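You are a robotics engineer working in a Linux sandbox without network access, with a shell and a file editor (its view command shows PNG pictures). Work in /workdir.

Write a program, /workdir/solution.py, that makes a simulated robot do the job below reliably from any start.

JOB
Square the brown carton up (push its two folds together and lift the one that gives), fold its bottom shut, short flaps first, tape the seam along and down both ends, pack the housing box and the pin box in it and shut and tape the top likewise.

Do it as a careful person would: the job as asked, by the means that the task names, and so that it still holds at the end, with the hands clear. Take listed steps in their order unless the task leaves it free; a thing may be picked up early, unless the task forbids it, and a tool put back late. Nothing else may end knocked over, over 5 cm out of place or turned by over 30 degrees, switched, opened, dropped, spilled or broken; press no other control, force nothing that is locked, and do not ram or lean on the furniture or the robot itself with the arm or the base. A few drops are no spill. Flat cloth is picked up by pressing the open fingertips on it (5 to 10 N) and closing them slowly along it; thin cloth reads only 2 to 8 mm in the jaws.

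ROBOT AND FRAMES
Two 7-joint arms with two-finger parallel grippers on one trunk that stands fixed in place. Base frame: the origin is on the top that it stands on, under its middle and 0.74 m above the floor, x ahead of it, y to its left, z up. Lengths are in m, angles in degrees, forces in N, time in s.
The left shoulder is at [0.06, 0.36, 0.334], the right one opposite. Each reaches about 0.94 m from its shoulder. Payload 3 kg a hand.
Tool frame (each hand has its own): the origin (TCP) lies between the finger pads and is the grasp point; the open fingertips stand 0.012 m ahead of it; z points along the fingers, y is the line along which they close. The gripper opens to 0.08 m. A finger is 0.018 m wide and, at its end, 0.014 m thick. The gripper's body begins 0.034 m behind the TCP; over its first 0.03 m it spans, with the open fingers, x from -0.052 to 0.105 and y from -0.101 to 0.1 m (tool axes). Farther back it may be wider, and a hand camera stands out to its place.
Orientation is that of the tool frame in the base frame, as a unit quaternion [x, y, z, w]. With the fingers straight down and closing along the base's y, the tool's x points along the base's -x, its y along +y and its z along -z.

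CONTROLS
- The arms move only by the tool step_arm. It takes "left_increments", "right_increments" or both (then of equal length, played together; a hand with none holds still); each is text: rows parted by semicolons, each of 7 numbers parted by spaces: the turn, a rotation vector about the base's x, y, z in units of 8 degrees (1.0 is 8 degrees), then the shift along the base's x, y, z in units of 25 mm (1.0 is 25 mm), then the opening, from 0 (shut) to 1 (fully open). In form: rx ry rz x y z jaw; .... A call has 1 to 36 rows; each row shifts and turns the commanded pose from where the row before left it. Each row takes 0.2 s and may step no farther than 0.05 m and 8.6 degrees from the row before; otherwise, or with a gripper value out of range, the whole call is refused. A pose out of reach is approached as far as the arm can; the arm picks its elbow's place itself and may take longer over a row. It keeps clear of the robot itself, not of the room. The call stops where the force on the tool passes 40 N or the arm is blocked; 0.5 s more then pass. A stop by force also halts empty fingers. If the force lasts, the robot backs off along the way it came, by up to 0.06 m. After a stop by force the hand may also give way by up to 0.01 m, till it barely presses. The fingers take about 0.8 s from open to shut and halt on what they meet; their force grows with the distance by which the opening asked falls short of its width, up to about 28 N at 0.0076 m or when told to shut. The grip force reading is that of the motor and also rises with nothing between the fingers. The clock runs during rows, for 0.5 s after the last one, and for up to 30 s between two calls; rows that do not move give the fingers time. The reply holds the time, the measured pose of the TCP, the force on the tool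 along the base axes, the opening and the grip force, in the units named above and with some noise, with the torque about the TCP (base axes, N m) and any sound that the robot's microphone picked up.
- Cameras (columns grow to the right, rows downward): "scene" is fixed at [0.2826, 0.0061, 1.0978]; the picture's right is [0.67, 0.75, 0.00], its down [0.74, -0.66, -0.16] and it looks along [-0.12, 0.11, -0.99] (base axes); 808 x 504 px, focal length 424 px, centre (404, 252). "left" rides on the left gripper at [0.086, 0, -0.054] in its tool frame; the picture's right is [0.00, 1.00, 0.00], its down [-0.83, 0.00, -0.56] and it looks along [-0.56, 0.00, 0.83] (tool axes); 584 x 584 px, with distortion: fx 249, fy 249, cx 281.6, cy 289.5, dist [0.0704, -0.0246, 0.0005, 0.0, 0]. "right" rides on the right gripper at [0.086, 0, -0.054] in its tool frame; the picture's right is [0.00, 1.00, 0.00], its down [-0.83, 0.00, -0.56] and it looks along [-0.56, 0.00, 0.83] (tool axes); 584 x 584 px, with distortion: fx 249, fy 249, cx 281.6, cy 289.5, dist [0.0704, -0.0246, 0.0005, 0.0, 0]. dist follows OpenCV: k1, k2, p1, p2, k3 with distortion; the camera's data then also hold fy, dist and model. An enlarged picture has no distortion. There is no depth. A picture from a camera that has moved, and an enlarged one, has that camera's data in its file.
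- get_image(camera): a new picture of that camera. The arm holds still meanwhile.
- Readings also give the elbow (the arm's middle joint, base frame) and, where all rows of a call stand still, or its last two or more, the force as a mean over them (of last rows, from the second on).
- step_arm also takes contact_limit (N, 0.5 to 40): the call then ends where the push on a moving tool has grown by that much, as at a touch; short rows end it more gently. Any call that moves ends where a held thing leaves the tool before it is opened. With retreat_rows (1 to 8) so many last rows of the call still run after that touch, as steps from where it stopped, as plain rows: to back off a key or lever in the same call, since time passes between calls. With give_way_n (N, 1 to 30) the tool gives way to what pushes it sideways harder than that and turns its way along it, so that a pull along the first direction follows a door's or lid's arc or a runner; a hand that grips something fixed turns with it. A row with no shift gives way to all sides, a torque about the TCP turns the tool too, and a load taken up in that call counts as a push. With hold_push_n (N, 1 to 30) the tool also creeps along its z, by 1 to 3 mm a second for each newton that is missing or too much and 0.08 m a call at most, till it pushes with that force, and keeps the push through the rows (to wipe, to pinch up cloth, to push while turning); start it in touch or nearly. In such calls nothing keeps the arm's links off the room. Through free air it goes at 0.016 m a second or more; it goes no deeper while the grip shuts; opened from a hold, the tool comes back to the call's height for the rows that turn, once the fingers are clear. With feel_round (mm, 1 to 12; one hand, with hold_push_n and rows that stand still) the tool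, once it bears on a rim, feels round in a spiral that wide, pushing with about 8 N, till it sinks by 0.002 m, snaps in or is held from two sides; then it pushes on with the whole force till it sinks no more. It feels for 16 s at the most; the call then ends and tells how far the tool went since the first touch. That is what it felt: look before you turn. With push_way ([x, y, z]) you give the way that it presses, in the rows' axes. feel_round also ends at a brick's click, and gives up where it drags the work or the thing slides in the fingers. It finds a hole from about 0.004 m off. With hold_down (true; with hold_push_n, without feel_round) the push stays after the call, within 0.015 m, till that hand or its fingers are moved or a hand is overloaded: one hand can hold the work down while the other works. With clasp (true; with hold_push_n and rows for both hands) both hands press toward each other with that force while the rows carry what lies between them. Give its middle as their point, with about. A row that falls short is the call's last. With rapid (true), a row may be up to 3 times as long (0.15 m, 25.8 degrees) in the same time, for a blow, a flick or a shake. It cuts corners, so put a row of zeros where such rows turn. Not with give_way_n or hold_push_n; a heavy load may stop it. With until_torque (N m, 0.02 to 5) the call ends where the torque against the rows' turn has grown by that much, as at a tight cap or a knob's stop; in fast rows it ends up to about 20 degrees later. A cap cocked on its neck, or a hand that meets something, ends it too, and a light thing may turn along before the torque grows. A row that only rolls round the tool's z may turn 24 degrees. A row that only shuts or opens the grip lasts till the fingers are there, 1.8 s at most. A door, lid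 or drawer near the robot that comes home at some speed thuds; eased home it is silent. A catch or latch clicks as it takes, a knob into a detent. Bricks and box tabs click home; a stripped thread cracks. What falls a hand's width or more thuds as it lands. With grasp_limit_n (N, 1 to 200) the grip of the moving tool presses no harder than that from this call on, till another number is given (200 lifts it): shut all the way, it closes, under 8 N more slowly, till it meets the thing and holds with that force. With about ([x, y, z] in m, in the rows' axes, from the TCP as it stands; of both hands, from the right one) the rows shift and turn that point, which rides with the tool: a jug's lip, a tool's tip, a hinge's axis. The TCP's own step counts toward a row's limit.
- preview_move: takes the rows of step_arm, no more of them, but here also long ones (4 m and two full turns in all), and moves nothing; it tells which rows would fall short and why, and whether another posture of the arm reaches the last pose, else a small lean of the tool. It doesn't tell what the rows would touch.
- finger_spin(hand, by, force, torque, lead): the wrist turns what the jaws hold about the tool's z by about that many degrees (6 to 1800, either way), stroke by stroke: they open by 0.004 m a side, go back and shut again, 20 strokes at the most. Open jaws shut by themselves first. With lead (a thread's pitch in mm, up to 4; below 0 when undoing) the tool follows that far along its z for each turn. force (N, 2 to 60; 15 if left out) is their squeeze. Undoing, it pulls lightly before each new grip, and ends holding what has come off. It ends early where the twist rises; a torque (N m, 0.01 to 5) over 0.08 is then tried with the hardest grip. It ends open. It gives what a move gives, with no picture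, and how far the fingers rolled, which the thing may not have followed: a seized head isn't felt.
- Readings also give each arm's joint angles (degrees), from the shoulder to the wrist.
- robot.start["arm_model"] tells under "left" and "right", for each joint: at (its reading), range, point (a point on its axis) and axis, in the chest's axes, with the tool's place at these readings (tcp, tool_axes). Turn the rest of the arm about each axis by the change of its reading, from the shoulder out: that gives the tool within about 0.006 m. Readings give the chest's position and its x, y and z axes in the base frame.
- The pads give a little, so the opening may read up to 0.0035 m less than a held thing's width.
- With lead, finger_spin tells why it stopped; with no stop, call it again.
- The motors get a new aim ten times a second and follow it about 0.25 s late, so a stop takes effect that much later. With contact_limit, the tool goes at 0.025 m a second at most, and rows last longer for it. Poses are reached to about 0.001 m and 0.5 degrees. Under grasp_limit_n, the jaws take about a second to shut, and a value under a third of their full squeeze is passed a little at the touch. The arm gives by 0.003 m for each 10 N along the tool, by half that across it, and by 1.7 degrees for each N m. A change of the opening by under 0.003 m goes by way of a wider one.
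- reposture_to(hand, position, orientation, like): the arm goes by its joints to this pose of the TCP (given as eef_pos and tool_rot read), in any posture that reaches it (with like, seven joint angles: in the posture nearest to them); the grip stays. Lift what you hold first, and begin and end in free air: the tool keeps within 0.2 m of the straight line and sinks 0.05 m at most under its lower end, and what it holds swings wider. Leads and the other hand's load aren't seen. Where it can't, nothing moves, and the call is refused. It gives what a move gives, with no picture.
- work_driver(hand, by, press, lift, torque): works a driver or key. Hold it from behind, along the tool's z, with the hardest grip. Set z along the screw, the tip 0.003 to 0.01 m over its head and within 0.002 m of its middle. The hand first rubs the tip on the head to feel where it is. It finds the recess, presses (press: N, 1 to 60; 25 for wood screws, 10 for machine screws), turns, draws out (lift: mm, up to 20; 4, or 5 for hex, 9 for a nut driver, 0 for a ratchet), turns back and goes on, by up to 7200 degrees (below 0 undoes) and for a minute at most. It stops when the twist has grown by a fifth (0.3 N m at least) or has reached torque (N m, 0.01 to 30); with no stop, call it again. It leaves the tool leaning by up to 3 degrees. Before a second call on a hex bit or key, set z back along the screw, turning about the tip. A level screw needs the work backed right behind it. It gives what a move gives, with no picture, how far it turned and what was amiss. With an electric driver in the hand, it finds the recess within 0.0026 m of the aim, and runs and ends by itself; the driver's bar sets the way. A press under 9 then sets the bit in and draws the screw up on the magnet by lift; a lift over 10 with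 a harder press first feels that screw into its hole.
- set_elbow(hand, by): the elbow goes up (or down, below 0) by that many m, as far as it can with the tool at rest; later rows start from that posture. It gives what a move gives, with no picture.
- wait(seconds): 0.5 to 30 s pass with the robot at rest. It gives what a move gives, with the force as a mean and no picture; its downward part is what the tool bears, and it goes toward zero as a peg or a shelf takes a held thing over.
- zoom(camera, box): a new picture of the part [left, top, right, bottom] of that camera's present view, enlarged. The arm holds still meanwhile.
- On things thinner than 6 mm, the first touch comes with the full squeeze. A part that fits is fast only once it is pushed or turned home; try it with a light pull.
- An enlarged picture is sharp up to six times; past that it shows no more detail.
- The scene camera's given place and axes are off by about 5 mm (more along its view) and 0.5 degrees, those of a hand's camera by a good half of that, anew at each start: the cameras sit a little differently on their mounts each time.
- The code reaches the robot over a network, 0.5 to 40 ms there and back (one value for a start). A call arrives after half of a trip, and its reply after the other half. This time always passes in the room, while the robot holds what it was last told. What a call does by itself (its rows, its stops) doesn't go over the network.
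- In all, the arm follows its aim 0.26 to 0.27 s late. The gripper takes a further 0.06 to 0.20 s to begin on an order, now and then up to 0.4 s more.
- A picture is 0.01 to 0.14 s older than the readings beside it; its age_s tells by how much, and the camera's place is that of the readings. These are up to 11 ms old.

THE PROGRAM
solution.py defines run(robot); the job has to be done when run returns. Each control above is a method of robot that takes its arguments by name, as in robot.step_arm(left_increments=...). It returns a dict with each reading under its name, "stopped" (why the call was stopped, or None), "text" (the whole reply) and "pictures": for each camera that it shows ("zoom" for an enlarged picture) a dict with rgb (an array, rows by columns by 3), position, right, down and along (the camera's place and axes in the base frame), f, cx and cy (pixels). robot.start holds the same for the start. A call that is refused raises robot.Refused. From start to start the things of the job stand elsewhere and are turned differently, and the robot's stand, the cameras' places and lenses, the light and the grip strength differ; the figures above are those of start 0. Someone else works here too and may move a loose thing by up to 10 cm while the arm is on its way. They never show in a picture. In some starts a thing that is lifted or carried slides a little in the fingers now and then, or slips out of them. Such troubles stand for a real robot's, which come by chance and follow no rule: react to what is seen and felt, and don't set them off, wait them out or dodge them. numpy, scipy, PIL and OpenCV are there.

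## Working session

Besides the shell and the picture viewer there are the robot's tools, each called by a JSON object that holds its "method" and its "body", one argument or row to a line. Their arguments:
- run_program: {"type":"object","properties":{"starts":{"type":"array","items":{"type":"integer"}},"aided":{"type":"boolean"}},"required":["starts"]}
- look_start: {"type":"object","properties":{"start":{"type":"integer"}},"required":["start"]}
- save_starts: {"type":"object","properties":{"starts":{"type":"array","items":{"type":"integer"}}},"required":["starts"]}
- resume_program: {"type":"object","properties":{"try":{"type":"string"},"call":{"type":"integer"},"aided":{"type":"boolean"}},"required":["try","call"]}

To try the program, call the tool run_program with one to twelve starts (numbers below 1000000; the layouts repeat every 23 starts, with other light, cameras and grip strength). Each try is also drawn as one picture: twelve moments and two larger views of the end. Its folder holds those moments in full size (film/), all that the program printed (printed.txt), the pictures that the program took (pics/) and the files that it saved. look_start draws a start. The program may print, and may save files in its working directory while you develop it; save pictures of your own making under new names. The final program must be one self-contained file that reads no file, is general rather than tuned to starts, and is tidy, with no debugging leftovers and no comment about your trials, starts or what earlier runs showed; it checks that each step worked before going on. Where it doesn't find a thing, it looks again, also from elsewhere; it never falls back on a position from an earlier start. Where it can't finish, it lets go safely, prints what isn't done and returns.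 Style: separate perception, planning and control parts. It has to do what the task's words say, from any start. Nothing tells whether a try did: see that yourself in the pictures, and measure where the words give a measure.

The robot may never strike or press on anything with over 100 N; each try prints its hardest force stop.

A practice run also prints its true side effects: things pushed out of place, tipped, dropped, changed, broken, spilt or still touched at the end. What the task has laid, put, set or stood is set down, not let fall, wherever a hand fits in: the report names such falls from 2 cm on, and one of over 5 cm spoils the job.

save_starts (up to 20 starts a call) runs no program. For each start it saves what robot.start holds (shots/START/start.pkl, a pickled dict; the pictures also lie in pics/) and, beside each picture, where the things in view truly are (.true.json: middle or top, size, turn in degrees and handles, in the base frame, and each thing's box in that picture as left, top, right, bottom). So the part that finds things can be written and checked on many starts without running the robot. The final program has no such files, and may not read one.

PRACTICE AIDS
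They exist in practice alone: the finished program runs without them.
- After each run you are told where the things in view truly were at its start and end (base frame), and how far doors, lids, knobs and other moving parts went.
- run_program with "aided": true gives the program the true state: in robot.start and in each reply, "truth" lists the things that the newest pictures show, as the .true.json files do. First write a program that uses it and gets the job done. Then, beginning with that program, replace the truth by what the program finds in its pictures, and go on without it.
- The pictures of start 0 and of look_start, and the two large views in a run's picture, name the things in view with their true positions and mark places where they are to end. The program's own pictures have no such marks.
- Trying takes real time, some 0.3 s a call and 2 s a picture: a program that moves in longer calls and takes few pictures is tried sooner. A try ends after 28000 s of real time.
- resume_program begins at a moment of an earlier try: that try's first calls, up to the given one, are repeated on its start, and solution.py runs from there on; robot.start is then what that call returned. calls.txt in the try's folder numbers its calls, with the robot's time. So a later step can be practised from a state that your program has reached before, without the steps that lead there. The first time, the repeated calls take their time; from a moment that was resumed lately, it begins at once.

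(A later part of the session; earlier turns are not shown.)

```bash
cd /workdir; ls; wc -l src/*.py; cat solution.py; cat dev/drive.py
```

```text
dev
pics
runs
shots
solution.py
src
src_ctx8
src_ctx9
start0
view
  250 src/a_base.py
   94 src/b_shapes.py
  295 src/c_see.py
  171 src/d_plan.py
  219 src/e_ways.py
  141 src/f_control.py
  154 src/g_bench.py
  513 src/h_job.py
 1837 total
import sys; sys.path.insert(0,'/workdir/dev'); import drive
def run(robot): drive.quiet(robot,verbose=True)
"""dev harness: logs, pickles the job at each stage, resumes."""
import sys,pickle,json,time,os,traceback,glob
sys.path.insert(0,'/workdir/dev')
import numpy as np, main
from main import *
np.set_printoptions(precision=4,suppress=True,linewidth=200)
class Proxy:
    def __init__(s,robot,n0=0,verbose=False):
        s._r=robot; s.n=n0; s.start=robot.start; s.Refused=robot.Refused; s.truth=robot.start.get('truth'); s.verbose=verbose; s.t=robot.start['time_s']; s.pic=0
    def __getattr__(s,name):
        f=getattr(s._r,name)
        def call(**kw):
            try: r=f(**kw)
            except s.Refused as e:
                print(f'   [{s.n}] REFUSED {name} {str(e)[:60]}',*(refusal(kw) if name=='reposture_to' else ())); raise
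            s.n+=1; s.t=r.get('time_s',s.t)
            if name in('get_image','zoom'):
                s.pic+=1
                if 'truth' in r: s.truth=r['truth']
                if kw.get('camera')=='scene': print(f'   [{s.n}|pic{s.pic}] scene',truth('carton'))
            extra=[l[:260] for l in r.get('text','').split('\n') if name in('step_arm','reposture_to','wait') and l and not l.startswith(('time_s','left_','right_','chest')) and 'so far' not in l and 'joints allow' not in l]
            if name=='step_arm' and (s.verbose or [e for e in extra if 'as much as' not in e]):
                hs=[h for h in('left','right') if h+'_increments' in kw or np.linalg.norm(r.get(h+'_contact_force',0))>8]
                print(f'   [{s.n}]',*[f"{h[0]} p{np.round(r[h+'_eef_pos'],4).tolist()} F{r[h+'_contact_force']} o{r[h+'_opening']} q{np.round(r[h+'_joint angles']).astype(int).tolist()}" for h in hs],{k:v for k,v in kw.items() if 'incr' not in k and k!='push_way'} or '',*extra)
            elif name=='reposture_to' and (hs:=[h for h in('left','right') if np.linalg.norm(r.get(h+'_contact_force',0))>8]): print(f'   [{s.n}]',*[f"{h[0]} p{np.round(r[h+'_eef_pos'],4).tolist()} F{r[h+'_contact_force']} rp" for h in hs],*extra)
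            elif extra and name!='step_arm': print(f'   [{s.n}] {name}',*extra)
            if PEEK[0] and name=='step_arm' and JOB[0].holds_gun() and abs(JOB[0].rig.tool(JOB[0].side)[1,3])<0.4: peek(s,r)
            return r
        return call
PEEK=[False]
def peek(s,r):
    job=JOB[0]; job.rig._note(r); T={}
    for c in('scene',ARM_NAME[-job.side]):
        q=s._r.get_image(camera=c); s.n+=1; T.update({t['name']:t for t in q['truth']})
    G=job.rig.tool(job.side)@np.linalg.inv(gun_grip())
    pickle.dump((G,T,job.carton),open(f'peek_{s.n:04d}.pkl','wb'))
P=None; QUIET=[False]; JOB=[None]
def refusal(kw):
    import sc
    job=JOB[0]; arm=1 if kw['hand']=='left' else -1; a=job.room.joints[arm]; b=np.array(kw['like']); o=Option(0,None,np.linspace(a,b,10))
    return kw['hand'],a.round().astype(int).tolist(),b.round().astype(int).tolist(),sc.parts(job.room,arm,o),sc.who(job.room,arm,o)
def short(n): return n.replace('brown carton','C').replace(' bottom flap','B').replace(' top flap','T').replace(' wall','W').replace('left','l').replace('right','r').replace('front','f').replace('back','k').replace(' ','')
def truth(*keys):
    if keys==('carton',):
        T={short(t['name']):t for t in P.truth or [] if 'carton' in t['name']}
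        W=[np.array(T[k]['centre']) for k in('ClW','CrW','CfW','CkW') if k in T]
        return ' '.join(f"{k[1:]}:"+(f"{t['now']:.0f}" if 'now' in t else f"{t.get('centre',t.get('top'))},{t.get('yaw')}") for k,t in sorted(T.items()))
    return ' '.join(f"{short(t['name'])}:"+(f"{t['now']:.0f}" if 'now' in t else f"{t.get('centre',t.get('top'))},{t.get('yaw')}"+(f",t{t['tilt']}" if t.get('tilt') else '')) for t in sorted(P.truth or [],key=lambda t:t['name']) if any(k in t['name'] for k in keys))
def spy(name,keys):
    f=getattr(main,name)
    def g(*a,**k):
        r=f(*a,**k); m=r[-1] if isinstance(r,tuple) else r
        if name in('fit_tube','fit_carton'):
            v=a[0]; pickle.dump((name,(v.rgb,v.frame,v.focal,v.centre,v.lens,v.blockers),a[1:],P.truth),open(f'fit_{P.n:04d}.pkl','wb'))
        if QUIET[0]: return r
        if name=='find_box': keys[:]=[{'blue':'housing','green':'pin box'}[a[1]]]
        print(f'   [{P.n}|pic{P.pic}] {name}',(f'{m.values.round(3).tolist()} a{m.agreement:.2f} v{m.visible:.2f}' if isinstance(m,Match) else m),'|',truth(*keys)); return r
    setattr(main,name,g)
def spies():
    for n,k in (('find_box',['box']),('find_gun',['gun']),('find_flat_carton',['carton']),('fit_tube',['carton']),('fit_carton',['carton'])): spy(n,k)
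    for n in('seam_taped','end_taped'): spy(n,[])
    rk=main.ranked
    def ranked(room,arm,found):
        r=rk(room,arm,found)
        if not r or r[0].score<0.5: print(f'   [{P.n}] plan {ARM_NAME[arm]}',f'{r[0].score:.2f} {r[0].path[0].round().astype(int).tolist()}' if r else f'NONE best {max([o.score for o in found],default=-9):.2f}')
        return r
    main.ranked=ranked
def run(robot,resume=None,until=None,verbose=False,extra=None,once=True):
    global P
    spies()
    if resume:
        k,n,job=pickle.load(open(glob.glob(f'/workdir/runs/{resume[0]:03d}_*/state_{resume[1]}.pkl')[0],'rb')); P=Proxy(robot,n,verbose); job.rig.robot=P
    else: k=0; P=Proxy(robot,0,verbose); job=Job(P)
    steps=job.steps(); JOB[0]=job
    try:
        for i in range(k,len(steps)+1):
            job.rig.robot=None; pickle.dump((i,P.n,job),open(f'state_{i}.pkl','wb')); job.rig.robot=P
            if i==len(steps) or i==until: print(f'== reached {i} call {P.n} t {P.t:.0f}'); break
            print(f'== {i} {steps[i][0]} call {P.n} t {P.t:.0f}'); QUIET[0]=i==0
            if once: steps[i][1]()
            elif not job.attempt(*steps[i]): print('GAVE UP'); break
        if extra: extra(job,P)
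    except Exception:
        print('FAILED',''.join(traceback.format_exc().splitlines(True)[-9:]))
def job_at(robot,tr,stage,n=0,verbose=False):
    global P
    spies()
    k,_,job=pickle.load(open(glob.glob(f'/workdir/runs/{tr:03d}_*/state_{stage}.pkl')[0],'rb')); P=Proxy(robot,n,verbose); job.rig.robot=P; job.rig._note(robot.start); JOB[0]=job
    return job
def quiet(robot,**k):
    out=sys.stdout; t=time.time()
    with open('log.txt','w',buffering=1) as f:
        sys.stdout=f
        try: run(robot,**{'once':False,**k})
        finally: sys.stdout=out
    L=open('log.txt').read().split('\n'); print(*[l[:170] for l in L if l.startswith(('While','GAVE','FAILED','== reached','main.','Not done')) or 'Error' in l][-12:],f'real {time.time()-t:.0f}s',sep='\n')
```

```bash
cd /workdir; cat src/h_job.py
```

```text
# ======================================================================================
# The job: its steps
# ======================================================================================

WORK_X = 0.2                             # the carton is worked on here, between the arms and clear of the post
ASIDE = {"housing box": (0.25, 0.268), "pin box": (0.265, 0.358)}      # on the side away from the gun
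OVERBEND = 136                           # the walls keep square once they have been this far
PINCH = 0.011                            # the jaws' aim as they crease a short flap
HOLD = 11                                # N with which the free hand holds the carton for the tape


class Job:
    """Each step begins from what the bench knows, so it can be taken up again after a trouble."""

    def __init__(self, robot):
        self.rig = Rig(robot)
        self.room, self.bench = self.rig.room, Bench(self.rig)
        self.gun_home = None             # where the gun belongs, while it is away from there
        self.stack = {}                  # the heights of the boxes in the carton

    @property
    def side(self):
        return self.bench.side

    @property
    def carton(self):
        return self.bench.carton

    def steps(self):
        return [("look the table over", self.survey),
                ("set the boxes aside", self.park_boxes),
                ("square the carton up", self.square_up),
                ("stand it bottom up", self.stand_up),
                ("fold the bottom's short flaps", self.fold_short_flaps),
                ("fold the bottom's long flaps", self.fold_long_flaps),
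                ("tape the bottom", self.tape),
                ("turn the carton upright", self.turn_upright),
                ("pack the boxes", self.pack_boxes),
                ("fold the top's short flaps", self.fold_short_flaps),
                ("fold the top's long flaps", self.fold_long_flaps),
                ("tape the top", self.tape)]

    def do(self):
        steps = self.steps()
        while steps and self.attempt(*steps[0]):
            del steps[0]
        with suppress(Trouble):
            self.rig.rest(LEFT, RIGHT)
        print("Not done: " + "; ".join(name for name, _ in steps) + "." if steps else "The carton is packed and taped.")

    def attempt(self, name, step):
        for _ in range(8):
            try:
                step()
                return True
            except Trouble as trouble:
                print(f"While trying to {name}: {trouble}.")
                self.let_go()
        return False

    def let_go(self):
        """Opens the hands a little and lifts them clear. The tape gun is put back first."""
        rig = self.rig
        if self.holds_gun():
            with suppress(Trouble):
                self.break_off()
        free = [-self.side] if self.holds_gun() else list(ARM_NAME)
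        for arm in free:
            self.room.loads[arm] = NO_LOAD
            with suppress(Trouble):
                if rig.opening(arm) > 0.004:
                    rig.set_jaws({arm: min(max(rig.opening(arm) + 0.012, 0.06), JAW_SPAN)})
                if rig.tool(arm)[2, 3] < 0.3:
                    rig.shift(arm, Z * min(0.32 - rig.tool(arm)[2, 3], 0.18), stride=0.01, exact=False)
        for arm in free:
            with suppress(Trouble):
                rig.rest(arm)

    def survey(self):
        self.rig.go({arm: [raised(self.rig.tool(arm), max(0.48 - self.rig.tool(arm)[2, 3], 0))] for arm in ARM_NAME},
                    stride=0.04, exact=False)
        self.rig.rest(LEFT, RIGHT)
        self.bench.survey()
        self.rig.rest(-self.side)

    def drag(self, arm, way, force=6, reach=0.02):
        """Follows a drag way with the fingertips pressed on the thing."""
        rig = self.rig
        if rig.go({arm: [way[0], raised(way[1], 0.012)]}, stride=0.01, contact_limit=10) or not rig.feel(arm, -Z * reach):
            raise Trouble("the fingertips did not find what they were to drag")
        rig.bear(arm, -Z, force)
        rig.bear(arm, -Z, force, way[1:-1], rest=1, stride=0.01, swing=2.5)
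        rig.shift(arm, way[-1][:3, 3] - way[-2][:3, 3])

    # ---- the boxes

    def park_boxes(self):
        for name in sorted(BOX_SIZE, key=lambda name: -self.bench.frames[name][0, 3]):
            goal = mirrored(flat_pose(*ASIDE[name], 0), -self.side)
            if not np.allclose(self.bench.frames[name], goal):
                self.carry_box(name, goal, 0.045)

    def pack_boxes(self):
        bench = self.bench
        for name in sorted(set(BOX_SIZE) - set(self.stack), key=lambda name: bench.sizes[name][2]):
            floor = BOARD + sum(self.stack.values())
            for _ in range(3):
                if bench.packed(name, floor):
                    break
                self.rig.rest(-self.side)
                self.carry_box(name, raised(self.carton.frame, floor), self.carton.middle + OPEN_END + 0.015, narrow=True)
            else:
                raise Trouble(f"the {name} does not lie in the carton's middle")
            self.stack[name] = bench.sizes[name][2]

    def reach_box(self, name, goal, height, narrow):
        """Brings the hand over a box and returns the way to carry it. One out of reach is dragged out first."""
        rig, bench, arm, touch = self.rig, self.bench, self.side, (name, "table") + (CARTON, *BOX_SIZE) * narrow

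        def grip_ways(frame):
            return box_ways(frame, bench.sizes[name], goal, height, narrow)

        def drag_ways(frame):
            start = flat_pose(*frame[:2, 3], 0)
            out = flat_pose(WORK_X, np.clip(start[1, 3], -0.15, 0.15), 0)
            return [drag_way(press_pose(0, 0, bench.sizes[name][2], yaw, 35, turn(Z, arm * toward) @ X), [start, out])
                    for yaw in (0, 180, 180 - arm * 90) for toward in (0, 45)]

        for _ in range(5):
            if best_score(self.room, arm, grip_ways(bench.frames[name]), touch) > 0.08:
                rig.set_jaws({arm: JAW_SPAN - 0.004})
                if way := bench.approach(arm, name, grip_ways, touch):
                    return way
            elif way := bench.approach(arm, name, drag_ways, touch):
                rig.set_jaws({arm: 0})
                self.drag(arm, way)
                bench.put(name, moved(bench.frames[name], way[-2][:3, 3] - way[1][:3, 3]))
        raise Trouble(f"the {name} is out of reach")

    def carry_box(self, name, goal, height, narrow=False):
        rig, arm = self.rig, self.side
        above, pick, lifted, over, put, away = self.reach_box(name, goal, height, narrow)
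        width = self.bench.sizes[name][1]
        rig.go({arm: [above, raised(pick, 0.055)]})
        if rig.go({arm: [pick]}, stride=0.005, contact_limit=6):
            raise Trouble(f"a finger met something beside the {name}")
        rig.set_jaws({arm: 0}, rest=6)
        if abs(rig.opening(arm) + 0.002 - width) > 0.005:
            raise Trouble(f"the fingers missed the {name}")
        try:
            self.set_down(arm, [lifted, over, raised(put, HOVER)])
        except Blocked:
            self.set_down(arm, [raised(rig.tool(arm), lifted[2, 3] - rig.tool(arm)[2, 3]), lifted, raised(pick, HOVER)])
            raise
        rig.set_jaws({arm: width + 0.01})
        self.bench.put(name, goal)
        rig.go({arm: [raised(put, 0.03), away]}, stride=0.012)

    def set_down(self, arm, way):
        """Takes what the hand holds along a way, and lowers it at the end till it stands."""
        self.rig.go({arm: way}, stride=0.015)
        if not self.rig.feel(arm, -Z * (HOVER + 0.012)):
            raise Blocked("a held thing found no ground")

    # ---- squaring up

    def square_up(self):
        if self.bench.tube is None or self.bench.find_tube() < 25:
            self.draw_flat_carton()
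        if self.bench.opening < 78:
            self.raise_walls(self.bench.opening)
            self.rig.rest(self.side)
            self.bench.find_tube()
        if abs(self.bench.opening - 90) > 12:
            raise Trouble("the carton does not stay square")

    def draw_flat_carton(self):
        side, arm, bench = self.side, -self.side, self.bench
        goal, to_tube = flat_pose(WORK_X + 0.005, side * (WIDTH / 2 - 0.055), 0), pose(-Y * side * WIDTH / 2)
        self.rig.rest(side)
        frame = bench.look_at(arm, CARTON) if bench.tube is None else bench.tube @ np.linalg.inv(to_tube)
        for tries in range(5):
            if steps_between(frame, goal, 0.008 + 0.002 * tries, 2 + tries / 2) == 1:
                return bench.put_tube(frame @ to_tube, 2)
            if steps_between(frame, goal, 0.045, 35) == 1:
                self.align_flat_carton([frame, goal])
            else:
                frames = [frame, flat_pose(WORK_X, 0.6 * frame[1, 3] + 0.4 * goal[1, 3], 0), goal]
                presses = [press_pose(x, -side * y, 3 * BOARD, yaw)
                           for x in (0, 0.05) for y in (0.05, 0.11) for yaw in range(0, 360, 90)]
                way = self.rig.begin(arm, [drag_way(press, frames) for press in presses], (CARTON, "table"))
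                self.rig.set_jaws({arm: JAW_SPAN})
                self.drag(arm, way)
            bench.put(CARTON, goal)
            frame = bench.look_at(arm, CARTON)
        raise Trouble("the flat carton does not come to the middle")

    def align_flat_carton(self, frames):
        """One hand can draw the flat carton along, but it takes two to turn it."""
        rig = self.rig
        ways = rig.begin_both({arm: align_ways(arm, self.side, frames) for arm in ARM_NAME}, (CARTON, "table"))
        rig.set_jaws(dict.fromkeys(ARM_NAME, 0))
        rig.go({arm: [raised(way[1], 0.012)] for arm, way in ways.items()}, stride=0.01, contact_limit=10)
        if not all(rig.feel(arm, -Z * 0.024, force=5) for arm in ARM_NAME):
            raise Trouble("the fingertips did not find the flat carton")
        rig.play({arm: [raised(way[1], 0.002), *way[1:]] for arm, way in ways.items()}, stride=0.006)
        rig.rest(self.side)

    def raise_walls(self, first):
        """Pushes the two folds together and lifts the one that gives, from an opening to past square."""
        rig, side = self.rig, self.side
        tube = moved(self.bench.tube, -side * slid(first))

        def ways(*stations):
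            return {arm: [tube @ mirrored(hand(*station), side) for station in stations]
                    for arm, hand in ((-side, stop_pose), (side, lift_pose))}

        openings = [first] + [opening for opening in (5, 10, 20, *range(30, 70, 5), 70, 80, 93) if opening > first]
        plan = ways((first, -0.015), *((opening, 0) for opening in openings))
        plan[side] += ways((110, 0), (OVERBEND, 0))[side]
        rig.begin_both({arm: [[raised(way[0], 0.05), *way]] for arm, way in plan.items()}, (CARTON, "table"))
        rig.set_jaws({-side: 0.06, side: 0})
        if rig.go({arm: way[:1] for arm, way in plan.items()}, stride=0.005, contact_limit=8):
            raise Trouble("a hand came down on the carton")
        squeeze, needed = 0.002, 21 if first < 25 else 2
        rig.go(ways((first, squeeze)), stride=0.004, rest=3)
        while (force := side * rig.force(side)[1]) < needed:
            if squeeze > 0.016:
                raise Trouble("the hands found no carton between them")
            step = np.clip((needed + 3 - force) / 5000, 0.0005, 0.003)
            rig.play(ways((first, squeeze), (first, squeeze + step)), rest=3)
            squeeze += step
        eased = np.diff(np.interp(openings, (5, 10, 20, 30, 40, 50), (0, 0.0005, 0.002, 0.004, 0.004, 0.002)))
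        for start, end, ease in zip(openings, openings[1:], eased):
            step = np.clip((8 - force) / 2500, -0.002, 0.002) * (start >= 30) - ease
            rig.play(ways((start, squeeze), (end, squeeze + step)), stride=0.005, rest=3)
            squeeze, force = squeeze + step, side * rig.force(side)[1]
            if end == 30 and force > 25:
                raise Trouble("the fold does not give")
        self.bench.put_tube(moved(tube, side * slid(90)), 90)
        rig.bear(side, -Z, 20, hold_down=True)
        if rig.tool(side)[2, 3] < WIDTH:
            raise Trouble("the fold slipped off the fingertips")
        rig.go({-side: [moved(rig.tool(-side), -side * Y * 0.01), moved(rig.tool(-side), -side * Y * 0.035 + Z * 0.02)]}, stride=0.005)
        rig.rest(-side)
        arc = ways(*((opening, 0) for opening in np.linspace(93, OVERBEND, 7)))[side]
        rig.bear(side, -Z, 20, arc[:3], rest=1, stride=0.005)
        rig.bear(side, -Z, 12, arc[2:], rest=45, stride=0.005)
        rig.play({side: [arc[-1], *(raised(tool, 0.008) for tool in arc[::-1]), raised(arc[0], 0.05)]}, stride=0.004)

    # ---- turning it over

    def clasp(self, stations):
        """Takes the carton between the fingertips through stations (centre, roll, lean, lean_to)."""
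        rig = self.rig

        def off(arm, station):
            return raised(clasp_pose(arm, *station, gap=0.016), 0.012)

        ways = {arm: [clasp_pose(arm, *station) for station in stations] for arm in ARM_NAME}
        rig.set_jaws(dict.fromkeys(ARM_NAME, 0))
        rig.begin_both({arm: [[off(arm, stations[0]), *way, off(arm, stations[-1])]] for arm, way in ways.items()}, (CARTON,))
        rig.go({arm: [clasp_pose(arm, *stations[0], gap=gap) for gap in (0.008, 0.002)] for arm in ARM_NAME}, stride=0.004)
        rig.go({arm: [] for arm in ARM_NAME}, rest=10, clasp=True, hold_push_n=10)
        span = [left[1, 3] - right[1, 3] for left, right in ((rig.tool(LEFT), rig.tool(RIGHT)), (ways[LEFT][0], ways[RIGHT][0]))]
        if abs(span[0] - span[1]) > 0.012:
            raise Trouble("the hands found no carton between them")
        rig.play(ways, stride=0.01, clasp=True, hold_push_n=10)
        rig.go({arm: [moved(rig.tool(arm), arm * Y * 0.008), moved(rig.tool(arm), arm * Y * 0.018 + Z * 0.012)]
                for arm in ARM_NAME}, stride=0.004)

    def stand_up(self):
        if not self.carton:
            start, air, end = raised(self.bench.tube, WIDTH / 2 + BOARD), pose((0.235, 0, 0.19)), pose((WORK_X, 0, OPEN_END))
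            roll = 97 * self.side
            try:
                self.clasp([(start, 0, 26, 8), (raised(start, 0.03), 0, 26, 8)]
                           + [(air, part, 26, 8) for part in np.linspace(0, roll, 11)]
                           + [(raised(end, 0.02), roll, 26, 8), (end, roll, 26, 8)])
            except Trouble:
                self.let_go()
                self.bench.find_tube()
                raise
            self.bench.put_carton(Carton(WORK_X, 0, 0, OPEN_END))
        self.bench.find_carton()

    def shift_carton(self, goal):
        """Slides the standing carton to a place, with light fingertips on its long flaps. These give, so the hand turns too far."""
        rig, arm = self.rig, -self.side
        for tries in range(6):
            carton, slack = self.carton, 1 + tries / 3
            if steps_between(carton.frame, goal, 0.004 * slack, 1.5 * slack) == 1:
                return
            above = 0.045 * cos(carton.bends["+x"]) / sin(carton.bends["+x"])
            presses = [press_pose(0, 0, carton.top + above, yaw) for yaw in (0, 180)]
            frames = [carton.frame, goal @ flat_pose(0, 0, np.clip(2 * (yaw_of(goal) - carton.yaw), -5 - tries, 5 + tries)), goal]
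            way = rig.begin(arm, [drag_way(press, frames) for press in presses], (CARTON,))
            rig.set_jaws({arm: JAW_SPAN})
            self.drag(arm, way, force=5, reach=0.02 + above)
            self.bench.put_carton(replace(carton, x=goal[0, 3], y=goal[1, 3], yaw=yaw_of(goal)))
            self.bench.find_carton()
        raise Trouble("the carton does not come to its place")

    def turn_upright(self):
        below, middle = 0.019, SHUT_END + 0.0015
        if self.carton.middle > middle:
            self.bench.find_carton()
            self.shift_carton(flat_pose(WORK_X, 0, 0))
            start, air = raised(self.carton.frame, self.carton.middle - below), pose((0.235, 0, 0.18))
            end = pose((WORK_X, 0, middle + below))
            self.clasp([(start, 176, 27, 9), (raised(start, 0.025), 176, 27, 9)]
                       + [(air, roll, 27, 9) for roll in np.linspace(176, -18, 21)]
                       + [(raised(end, 0.03), -18, 27, 20), (end, -18, 27, 20)])
            self.bench.put_carton(Carton(WORK_X, 0, 0, middle))
        self.bench.find_carton()

    # ---- the flaps

    def fold_short_flaps(self):
        """Each is folded by the arm from the other side, which has more room there."""
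        for arm in (-self.side, self.side):
            flap = "+y" if arm == RIGHT else "-y"
            if self.carton.bends[flap] < 80:
                self.bench.find_carton([flap], arm)
                if self.carton.bends[flap] < FOLDED:
                    self.fold_flap(arm, flap)
                self.crease_flap(arm, flap)

    def fold_long_flaps(self):
        self.fold_short_flaps()
        self.bench.find_carton(LONG_FLAPS)
        for flap in LONG_FLAPS:
            if self.carton.bends[flap] < FOLDED:
                self.fold_flap(-self.side, flap)

    def fold_flap(self, arm, flap):
        """Leads a flap down to level by its edge. It springs half way back."""
        rig, bends = self.rig, np.linspace(self.carton.bends[flap], 90, 19)
        ways = [[raised(way[0], 0.03), *way] for way in edge_ways(self.carton, flap, bends)]
        _, first, *arc = rig.begin(arm, ways, (CARTON,))
        rig.set_jaws({arm: 0})
        rig.go({arm: [raised(first, 0.006)]}, stride=0.01)
        if not rig.feel(arm, -Z * 0.013, force=2, stride=0.001):
            raise Trouble("the fingertips missed a flap's edge")
        arc = [raised(tool, rig.tool(arm)[2, 3] - first[2, 3] - 0.0008) for tool in arc]
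        if rig.go({arm: arc}, stride=0.004, rest=3, contact_limit=25):
            if flap in LONG_FLAPS:
                self.bench.put_carton(replace(self.carton, bends={**self.carton.bends, **dict.fromkeys(SHORT_FLAPS, 75)}))
            raise Trouble("a flap is in the way of another")
        rig.go({arm: [*arc[:6:-2], raised(arc[7], 0.05)]}, stride=0.008)
        self.bench.put_carton(replace(self.carton, bends={**self.carton.bends, flap: SPRUNG}))
        self.bench.find_carton([flap], arm)
        if self.carton.bends[flap] < FOLDED:
            raise Trouble("a flap did not follow the fingertips")

    def crease_flap(self, arm, flap):
        """Pinches a short flap against its wall, so that it stays down by itself."""
        rig = self.rig
        way = rig.begin(arm, [[raised(way[0], 0.04), *way] for way in crease_ways(self.carton, flap)], (CARTON,))
        rig.set_jaws({arm: CREASE_JAWS})
        if rig.go({arm: way}, stride=0.005, contact_limit=20):
            raise Trouble("a finger met the carton's rim")
        spring = rig.force(arm)[2]
        for jaws, rest in ((0.05, 3), (0.03, 3), (PINCH, 4), (PINCH, 8), (0.03, 2), (0.05, 2), (CREASE_JAWS, 2)):
            with suppress(Slipped):      # the flap glides along the finger that bends it
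                rig.set_jaws({arm: jaws}, rest)
            spring = max(spring, rig.force(arm)[2])
        rig.go({arm: [way[-3], way[-5], raised(way[-5], 0.1)]}, stride=0.008)
        if spring < 1.3:
            raise Trouble("a short flap escaped the pinch")
        self.bench.put_carton(replace(self.carton, bends={**self.carton.bends, flap: CREASED}))

    # ---- the tape

    def tape(self):
        if self.gun_home is not None:
            self.take_gun()
            self.return_gun()
        if self.carton.bends["+x"] < FOLDED or self.carton.bends["-x"] < FOLDED:
            self.fold_long_flaps()
        if self.carton.bends["+x"] > 80 and self.bench.taped():
            return
        self.bench.find_carton()
        self.bring_to_tape()
        plan = plan_taping(self.room, self.side, self.carton, gun_grip())
        if not plan or plan.score <= 0:
            raise Trouble("the arms have no room to tape")
        if self.hold(plan.holder, 0.06) > 0.004:
            raise Trouble("the long flaps do not shut")
        self.take_gun()
        self.run_tape(plan)
        self.return_gun()
        if not self.bench.taped():
            raise Trouble("the tape does not lie along the seam and down both ends")

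    def bring_to_tape(self):
        def rating(carton):
            plan = plan_taping(self.room, self.side, carton, gun_grip())
            return plan.score if plan else -1

        places = [replace(self.carton, x=x, y=0.024 * self.side, yaw=self.side - 2, shear=0) for x in (0.205, 0.19, 0.18)]
        self.shift_carton(max(places, key=rating).frame)

    def hold(self, option, jaws):
        """The free hand presses on the carton's top and keeps that up. Returns how high over the top it stays."""
        rig, arm = self.rig, -self.side
        rig.travel(arm, option.path[0])
        rig.set_jaws({arm: jaws})
        press = option.way[-1]
        rig.go({arm: [raised(press, 0.006)]}, stride=0.005, contact_limit=30)
        rig.bear(arm, -Z, 1.5 * HOLD, rest=12)
        rig.bear(arm, -Z, HOLD, hold_down=True)
        return rig.tool(arm)[2, 3] - press[2, 3]

    def run_tape(self, plan):
        """Rolls the gun up one end, along the seam and down the other end, and tips it to cut."""
        rig, arm, legs, along = self.rig, self.side, plan.legs, self.carton.frame[:3, 1]

        def roll(leg, direction, force, **manner):
            rig.bear(arm, direction, force)
            rig.bear(arm, direction, force, legs[leg], **{"rest": 1, "stride": 0.004, "swing": 2, **manner})

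        rig.travel(arm, plan.gun.path[0])
        rig.go({arm: legs["near"]}, stride=0.005)
        if not rig.feel(arm, -along * 0.025, force=3):
            raise Trouble("the roller found no wall")
        roll("up", -along, 7)
        rig.play({arm: legs["over"]}, stride=0.003)
        roll("lock", -Z, 8)
        self.bench.put_carton(self.carton.shut)
        rig.shift(-arm, Z * 0.012, stride=0.004)
        rig.rest(-arm)
        roll("along", -Z, 8, stride=0.005)
        self.hold(plan.backstop, 0)
        roll("end", -Z, 8)
        rig.play({arm: legs["round"]}, stride=0.003)
        roll("down", along, 6)
        rig.listen()
        roll("cut", along, 6, rest=6, swing=1.5)
        if "snap" not in rig.listen():
            raise Trouble("the tape was not cut")
        rig.play({arm: legs["away"]}, stride=0.005)
        rig.shift(-arm, Z * 0.09, stride=0.006, exact=False)
        with suppress(Blocked):
            rig.rest(-arm)

    def break_off(self):
        """Draws the gun up and away from the carton till its tape parts, and puts it back."""
        rig, arm = self.rig, self.side
        roller = carry_points(np.linalg.inv(self.carton.frame) @ rig.tool(arm) @ np.linalg.inv(gun_grip()), ROLLER)
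        at_carton = abs(roller[0]) < WIDTH / 2 and abs(roller[1]) < LENGTH / 2 + 0.05 and roller[2] < self.carton.top + 0.04
        if at_carton:
            rig.shift(arm, np.sign(roller[1]) * Y * 0.012 + Z * 0.012, stride=0.004, exact=False)
        if rig.tool(-arm)[2, 3] < self.carton.top + 0.06:
            rig.shift(-arm, Z * 0.07, stride=0.006, exact=False)
        rig.rest(-arm)
        if at_carton:
            rig.shift(arm, X * 0.1 + Z * 0.13, stride=0.005, exact=False)
        self.return_gun()

    def holds_gun(self):
        return self.gun_home is not None and GUN not in self.room.blocks and 0.017 < self.rig.opening(self.side) < 0.025

    def free_gun(self):
        """Looks at the gun, and slides it a little if it lies too near the arm's foot to be gripped."""
        rig, arm, touch = self.rig, self.side, (GUN, "table")
        for _ in range(3):
            frame = self.bench.look_at(arm, GUN)
            outward = frame[:2, 3] - (SHOULDER[0], -arm * SHOULDER[1])
            spots = [frame] + [moved(frame, np.r_[outward / np.linalg.norm(outward) * by, 0]) for by in (0.02, 0.03, 0.06)]
            spot = next((spot for spot in spots if best_score(self.room, arm, [gun_way(spot)], touch) > 0.2), None)
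            if spot is frame:
                return frame
            if spot is None:
                break
            presses = [press_pose(*ROLL[:2], 2 * GUN_HALF_THICKNESS, yaw, lean, X) for yaw in (0, 90, 180) for lean in (15, 35)]
            way = rig.begin(arm, [drag_way(press, [frame, spot], 0.03) for press in presses], touch)
            rig.set_jaws({arm: 0})
            self.drag(arm, way, force=8)
            self.bench.put(GUN, spot)
        raise Trouble("the tape gun is out of reach")

    def take_gun(self):
        if self.holds_gun():
            return
        rig, arm, frame = self.rig, self.side, self.free_gun()
        above, pick = rig.begin(arm, [gun_way(frame)], (GUN, "table"))
        rig.set_jaws({arm: 0.06})
        if rig.go({arm: [pick]}, stride=0.005, contact_limit=6):
            raise Trouble("a finger met something beside the tape gun's handle")
        rig.set_jaws({arm: 0}, rest=8)
        if not 0.017 < rig.opening(arm) < 0.025:
            raise Trouble("the fingers missed the tape gun's handle")
        if self.gun_home is None:
            self.gun_home = frame
        self.room.blocks.pop(GUN)
        self.room.loads[arm] = gun_load(gun_grip())
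        rig.go({arm: [above]}, stride=0.01)

    def return_gun(self):
        rig, arm = self.rig, self.side
        _, home = rig.begin(arm, [gun_way(self.gun_home)], ("table",))
        self.set_down(arm, [raised(home, HOVER)])
        rig.set_jaws({arm: 0.06}, rest=6)
        self.room.loads[arm] = NO_LOAD
        self.bench.put(GUN, self.gun_home)
        self.gun_home = None
        rig.shift(arm, Z * 0.05)
        rig.rest(arm)


def run(robot):
    Job(robot).do()
```

```bash
cd /workdir; cat src/a_base.py src/b_shapes.py
```

```text
"""Square up a flat carton, tape its bottom, pack two boxes into it and tape its top.

Parts, in this order: geometry, the robot's body, the things' shapes, perception,
planning, control, and the job itself. Lengths are in m, angles in degrees, and
poses are 4 x 4 matrices in the base frame.
"""
import itertools
from contextlib import suppress
from dataclasses import dataclass, field, replace

import cv2
import numpy as np
from scipy.ndimage import map_coordinates
from scipy.spatial.transform import Rotation


class Trouble(Exception):
    """A step has not worked."""


class Blocked(Trouble):
    """A move could not be made as planned. What the hand holds is still in it."""


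class Slipped(Trouble):
    """A held thing has left the fingers."""


# ======================================================================================
# Geometry
# ======================================================================================

X, Y, Z = np.eye(3)
MIRROR = np.diag([1.0, -1.0, 1.0, 1.0])


def vec(*values):
    return np.array(values, float)


def cos(angle):
    return np.cos(np.radians(angle))


def sin(angle):
    return np.sin(np.radians(angle))


def wrap(angle, period=360):
    return (angle + period / 2) % period - period / 2


def turn(axis, angle):
    return Rotation.from_rotvec(np.asarray(axis) * np.radians(angle)).as_matrix()


def axes(z, x):
    """The orientation whose z points along z and whose x is nearest to x."""
    z = z / np.linalg.norm(z)
    x = x - z * (x @ z)
    x = x / np.linalg.norm(x)
    return np.column_stack([x, np.cross(z, x), z])


def pose(place=(0, 0, 0), rotation=np.eye(3)):
    result = np.eye(4)
    result[:3, :3], result[:3, 3] = rotation, place
    return result


def flat_pose(x, y, yaw):
    return pose((x, y, 0), turn(Z, yaw))


def yaw_of(frame):
    return np.degrees(np.arctan2(frame[1, 0], frame[0, 0]))


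def moved(frame, shift):
    return pose(shift) @ frame


def carry_points(frame, points):
    return np.asarray(points) @ frame[:3, :3].T + frame[:3, 3]


def mirrored(frame, side):
    """The frame itself for the left side (+1), its mirror image for the right (-1)."""
    return frame if side > 0 else MIRROR @ frame @ MIRROR


def difference(start, end):
    """Shift and rotation vector (degrees) that lead from one pose to another."""
    spin = Rotation.from_matrix(end[:3, :3] @ start[:3, :3].T).as_rotvec(degrees=True)
    return end[:3, 3] - start[:3, 3], spin


def steps_between(start, end, stride, swing):
    shift, spin = difference(start, end)
    return max(1, int(np.ceil(max(np.linalg.norm(shift) / stride, np.linalg.norm(spin) / swing) - 1e-6)))


def subdivide(way, stride, swing):
    poses = [way[0]]
    for start, end in zip(way, way[1:]):
        shift, spin = difference(start, end)
        count = steps_between(start, end, stride, swing)
        for part in np.arange(1, count + 1) / count:
            poses.append(pose(start[:3, 3] + shift * part, turn(spin, part) @ start[:3, :3]))
    return poses


def cuboid(low, high):
    return np.array(list(itertools.product(*zip(low, high))), float)


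# ======================================================================================
# The robot's body
# ======================================================================================

LEFT, RIGHT = 1, -1                      # an arm is named by its side; -arm is the other one
ARM_NAME = {LEFT: "left", RIGHT: "right"}
SHOULDER = vec(0.06, -0.36, 0.334)       # of the right arm; the left one is its mirror image
JOINT_LOW = vec(-164, -99, -164, 6, -164, -33, -209)
JOINT_HIGH = vec(164, 99, 164, 174, 164, 179, 119)
UPPER_ARM, ELBOW_STEP, FOREARM, WRIST_STEP, TOOL_LENGTH = 0.316, 0.0825, 0.384, 0.088, 0.207
REST = vec(0, -40, 0, 100, 0, 80, -20)   # high above the table, out of the other arm's way
JAW_SPAN, FINGER_TIP, FINGER_THICKNESS, FINGER_HALF_WIDTH = 0.08, 0.012, 0.014, 0.009

# Spheres (x, y, z, radius) that cover the hand (tool frame) and the fixed parts (base frame).
HAND_SPHERES = np.array([[0, y, -0.066, 0.034] for y in (-0.068, -0.034, 0, 0.034, 0.068)]
                        + [[0.088, 0, -0.058, 0.02], [0.055, 0, -0.07, 0.014], [-0.04, 0, -0.064, 0.02]]
                        + [[0, y, -0.012, 0.014] for y in (-0.045, 0, 0.045)])
BASE_SPHERES = np.array([[x, y, z, r] for y in (-0.36, 0.36) for x, z, r in (
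    (0.06, 0.05, 0.094), (0.06, 0.12, 0.088), (0.06, 0.19, 0.056), (0.06, 0.26, 0.056), (-0.02, 0.06, 0.08))])
POST_SPHERES = np.array([[0, 0, 0.03, 0.055], [0, 0, 0.08, 0.055], [0.03, 0, 0.14, 0.035],
                         [-0.03, 0, 0.14, 0.04], [-0.09, 0, 0.14, 0.04], [-0.15, 0, 0.95, 0.1]]
                        + [[0.018 - 0.24 * z, 0, z, 0.03] for z in np.arange(0.18, 0.9, 0.04)])
FORE, WRIST, HAND, LOAD = 7, 12, 18, 29  # where these parts begin in an arm's list of spheres
NO_LOAD = np.zeros((0, 4))


def _about(axis, radians):
    i, j = (axis + 1) % 3, (axis + 2) % 3
    result = np.zeros(np.shape(radians) + (3, 3))
    result[..., axis, axis] = 1
    result[..., i, i] = result[..., j, j] = np.cos(radians)
    result[..., j, i] = np.sin(radians)
    result[..., i, j] = -result[..., j, i]
    return result


class Chain:
    """The right arm's links for one posture or for an array of postures."""

    def __init__(self, joints):
        angles = np.radians(np.asarray(joints, float))
        self.turns = [_about(2, angles[..., 0])]
        for i in range(1, 7):
            self.turns.append(self.turns[-1] @ _about(1 if i % 2 else 2, angles[..., i]))
        upper, fore, wrist = self.turns[2], self.turns[3], self.turns[5]
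        self.elbow = SHOULDER + upper[..., 2] * UPPER_ARM + upper[..., 0] * ELBOW_STEP
        self.wrist = self.elbow - fore[..., 0] * ELBOW_STEP + fore[..., 2] * FOREARM
        self.flange = self.wrist - wrist[..., 0] * WRIST_STEP
        self.tcp = self.flange + wrist[..., 2] * TOOL_LENGTH
        self.axes = np.stack([r[..., 1 if i % 2 else 2] for i, r in enumerate(self.turns)], -2)

    def jacobian(self):
        shoulder = np.broadcast_to(SHOULDER, self.tcp.shape)
        pivots = np.stack([shoulder] * 3 + [self.elbow, self.wrist, self.wrist, self.flange], -2)
        shifts = np.cross(self.axes, self.tcp[..., None, :] - pivots)
        return np.concatenate([shifts, 0.3 * self.axes], -1).swapaxes(-1, -2)


def tool_pose(arm, joints):
    chain = Chain(joints)
    return mirrored(pose(chain.tcp, chain.turns[6]), -arm)


def arm_spheres(arm, joints, load=NO_LOAD):
    """Centres and radii of the spheres that cover an arm, its hand and what the hand holds."""
    chain = Chain(joints)
    _, lift, upper, bend, fore, side, roll = np.moveaxis(chain.axes, -2, 0)
    links = ([(SHOULDER + lift * d, 0.065) for d in (0.06, -0.06)]
             + [(SHOULDER + upper * d, 0.06) for d in (0.1, 0.17, 0.24)]
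             + [(chain.elbow + bend * d, 0.062) for d in (0.05, -0.05)]
             + [(chain.wrist - fore * d + side * s, r) for d, s, r in (
                 (0.31, 0, 0.06), (0.23, 0, 0.06), (0.17, 0.05, 0.045), (0.12, 0.08, 0.035),
                 (0.06, 0.08, 0.04), (0, 0.075, 0.052), (0, 0, 0.055))]
             + [(chain.flange + roll * d, 0.047) for d in (-0.04, 0.01, 0.06, 0.09)])
    flip = vec(1, -arm, 1)
    held = np.vstack([HAND_SPHERES, load])
    on_tool = chain.tcp[..., None, :] + (held[:, :3] * flip) @ chain.turns[6].swapaxes(-1, -2)
    centres = np.concatenate([np.stack([c for c, _ in links], -2), on_tool], -2)
    return centres * flip, np.r_[[r for _, r in links], held[:, 3]]


def joint_margin(joints):
    return np.minimum(joints - JOINT_LOW, JOINT_HIGH - joints).min(-1)


def postures(arm, tool, spacing=10):
    """Postures that reach a pose, about `spacing` degrees apart (closed form over the last joint)."""
    tool = mirrored(tool, -arm)
    q7 = np.radians(np.arange(JOINT_LOW[6], JOINT_HIGH[6], 0.5))
    r6 = tool[:3, :3] @ _about(2, -q7)
    wrist = tool[:3, 3] - tool[:3, 2] * TOOL_LENGTH + r6[..., 0] * WRIST_STEP - SHOULDER
    upper, fore = np.hypot(UPPER_ARM, ELBOW_STEP), np.hypot(FOREARM, ELBOW_STEP)
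    found = []
    with np.errstate(invalid="ignore", divide="ignore"):
        q4 = (np.arccos(((wrist ** 2).sum(1) - upper ** 2 - fore ** 2) / (2 * upper * fore))
              + np.arctan2(ELBOW_STEP, UPPER_ARM) + np.arctan2(ELBOW_STEP, FOREARM))
        across = ELBOW_STEP * (np.cos(q4) - 1) - UPPER_ARM * np.sin(q4)
        along = ELBOW_STEP * np.sin(q4) + UPPER_ARM * np.cos(q4) + FOREARM
        w6 = np.einsum("nji,nj->ni", r6, wrist)
        for bend, lean in itertools.product((1, -1), repeat=2):
            q6 = np.arctan2(-w6[:, 0], w6[:, 2]) + bend * np.arccos(along / np.hypot(w6[:, 0], w6[:, 2]))
            r5 = r6 @ _about(1, -q6)
            w5 = np.einsum("nji,nj->ni", r5, wrist)
            q5 = np.arctan2(-w5[:, 1] / across, w5[:, 0] / across)
            r3 = r5 @ _about(2, -q5) @ _about(1, -q4)
            q1 = np.arctan2(lean * r3[:, 1, 2], lean * r3[:, 0, 2])
            q2 = lean * np.arccos(np.clip(r3[:, 2, 2], -1, 1))
            q3 = np.arctan2(lean * r3[:, 2, 1], -lean * r3[:, 2, 0])
            q6 = (q6 + np.pi / 2) % (2 * np.pi) - np.pi / 2
            last = None
            joints = np.degrees(np.c_[q1, q2, q3, q4, q5, q6, q7])
            for candidate in joints[joint_margin(joints) > 3]:
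                if last is None or np.abs(candidate - last).max() > spacing:
                    found.append(candidate)
                    last = candidate
    return np.reshape(found, (-1, 7))


def follow(arm, starts, poses):
    """How the arm tracks poses from each start posture: joint paths and the worst pose errors."""
    joints, path, worst = np.array(starts, float), [], 0
    for target in poses:
        target = mirrored(target, -arm)
        for _ in range(2):
            chain = Chain(joints)
            jacobian, off = chain.jacobian(), target[:3, :3] @ chain.turns[6].swapaxes(-1, -2)
            twist = (off - off.swapaxes(-1, -2))[:, [2, 0, 1], [1, 2, 0]]
            error = np.c_[target[:3, 3] - chain.tcp, 0.15 * twist]
            gram = jacobian @ jacobian.swapaxes(-1, -2) + 2e-5 * np.eye(6)
            step = np.degrees(jacobian.swapaxes(-1, -2) @ np.linalg.solve(gram, error[..., None]))[..., 0]
            joints = joints + step / np.maximum(1, np.abs(step).max(1, keepdims=True) / 8)
        path.append(joints)
        worst = np.maximum(worst, np.linalg.norm(error, axis=1))
    return np.stack(path, 1), worst
# ======================================================================================
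# The things' shapes: each is a list of convex solids, given by their corners
# ======================================================================================

GUN, CARTON = "tape gun", "carton"

LENGTH, WIDTH, BOARD, FLAP = 0.24, 0.17, 0.004, 0.086      # the carton, between its hinges
SHORT_HINGE, LONG_HINGE = 0.047, 0.0505                     # from the walls' middle
OPEN_END, SHUT_END = LONG_HINGE + FLAP, LONG_HINGE + BOARD
SHORT_FLAPS, LONG_FLAPS = ("+y", "-y"), ("+x", "-x")
SPRUNG, CREASED = 46, 95                                    # where a flap rests once folded level, and once pinched
FOLDED = 35                                                 # a flap bent less than this has not been down

BOX_SIZE = {"housing box": vec(0.125, 0.054, 0.03), "pin box": vec(0.085, 0.056, 0.04)}
BOX_COLOUR = {"housing box": "blue", "pin box": "green"}

LEAFLET_WIDTH, LEAFLET_HEIGHT, LEAFLET_LEAN = 0.42, 0.3, 28

# The gun's frame: x toward its nose, z up as it lies, the origin at half its thickness.
GUN_HALF_THICKNESS = 0.029
ROLLER, ROLLER_RADIUS = vec(0.1415, -0.049, 0), 0.012
ROLL, ROLL_RADIUS = vec(0.0375, 0.011, 0), 0.0535
HANDLE = cuboid((-0.152, -0.026, -0.015), (-0.018, -0.004, 0.015))
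GUN_SPHERES = np.array([[x, -0.015, 0, 0.02] for x in (-0.135, -0.1, -0.07)]
                       + [[*ROLL + 0.028 * vec(cos(a), sin(a), 0), 0.031] for a in range(0, 360, 60)]
                       + [[0.1, -0.03, 0, 0.03], [*ROLLER, 0.025]])


def tube_section(opening):
    """Hinges (y, z) of the carton on its long wall: near fold, foot, far fold, shoulder."""
    rise = WIDTH * vec(cos(opening), sin(opening))
    near, foot = vec(-LENGTH / 2, BOARD), vec(LENGTH / 2, BOARD)
    return np.array([near, foot, foot + rise, near + rise])


def tube_shape(opening, side):
    """The carton on its long wall, with the fold that gives on the given side."""
    hinges, slant = tube_section(opening), vec(sin(opening), -cos(opening)) / 4
    outward = BOARD * np.array([(0, -1), slant, (0, 1), -slant])
    corners = np.vstack([hinges + outward, np.roll(hinges, -1, 0) + outward])
    return [np.array([[x, side * y, z] for x in (-OPEN_END, OPEN_END) for y, z in corners])]


@dataclass
class Carton:
    """The carton on end. Its seam runs along its y, and `bends` are those of the upper flaps."""
    x: float
    y: float
    yaw: float
    middle: float                        # height of the walls' middle
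    shear: float = 0.0
    bends: dict = field(default_factory=lambda: dict.fromkeys(SHORT_FLAPS + LONG_FLAPS, 0.0))

    @property
    def frame(self):
        return flat_pose(self.x, self.y, self.yaw)

    @property
    def top(self):
        return self.middle + SHUT_END

    @property
    def shut(self):
        return replace(self, bends=dict.fromkeys(self.bends, 90.0))

    def hinge(self, flap):
        """A flap's hinge in the carton's frame: x runs along it, y points into the carton."""
        sign, across = (1 if flap[0] == "+" else -1), turn(Z, self.shear) @ X
        if flap in SHORT_FLAPS:
            return pose(sign * Y * LENGTH / 2 + Z * (self.middle + SHORT_HINGE), axes(Z, -sign * across))
        return pose(sign * across * WIDTH / 2 + Z * (self.middle + LONG_HINGE), axes(Z, sign * Y))

    def boards(self):
        """The four walls, then the four upper flaps: each as a frame and its corners in that frame."""
        walls, flaps = [], []
        for flap, bend in self.bends.items():
            hinge = self.frame @ self.hinge(flap)
            half = (WIDTH if flap in SHORT_FLAPS else LENGTH) / 2
            walls.append((hinge, cuboid((-half, -BOARD, -hinge[2, 3]), (half, 0, 0))))
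            flaps.append((hinge @ pose(rotation=turn(X, -bend)), cuboid((0.002 - half, -BOARD, 0), (half - 0.002, 0, FLAP))))
        return walls + flaps

    def shape(self):
        solids = [carry_points(*board) for board in self.boards()]
        return [np.vstack(solids[:4])] + solids[4:]


def box_shape(size):
    return [cuboid(size * (-0.5, -0.5, 0), size * (0.5, 0.5, 1))]


def gun_shape():
    rim = [ROLL + ROLL_RADIUS * vec(cos(a), sin(a), 0) + Z * z for a in range(0, 360, 15) for z in (-0.024, 0.024)]
    return [HANDLE, np.array(rim)]
```

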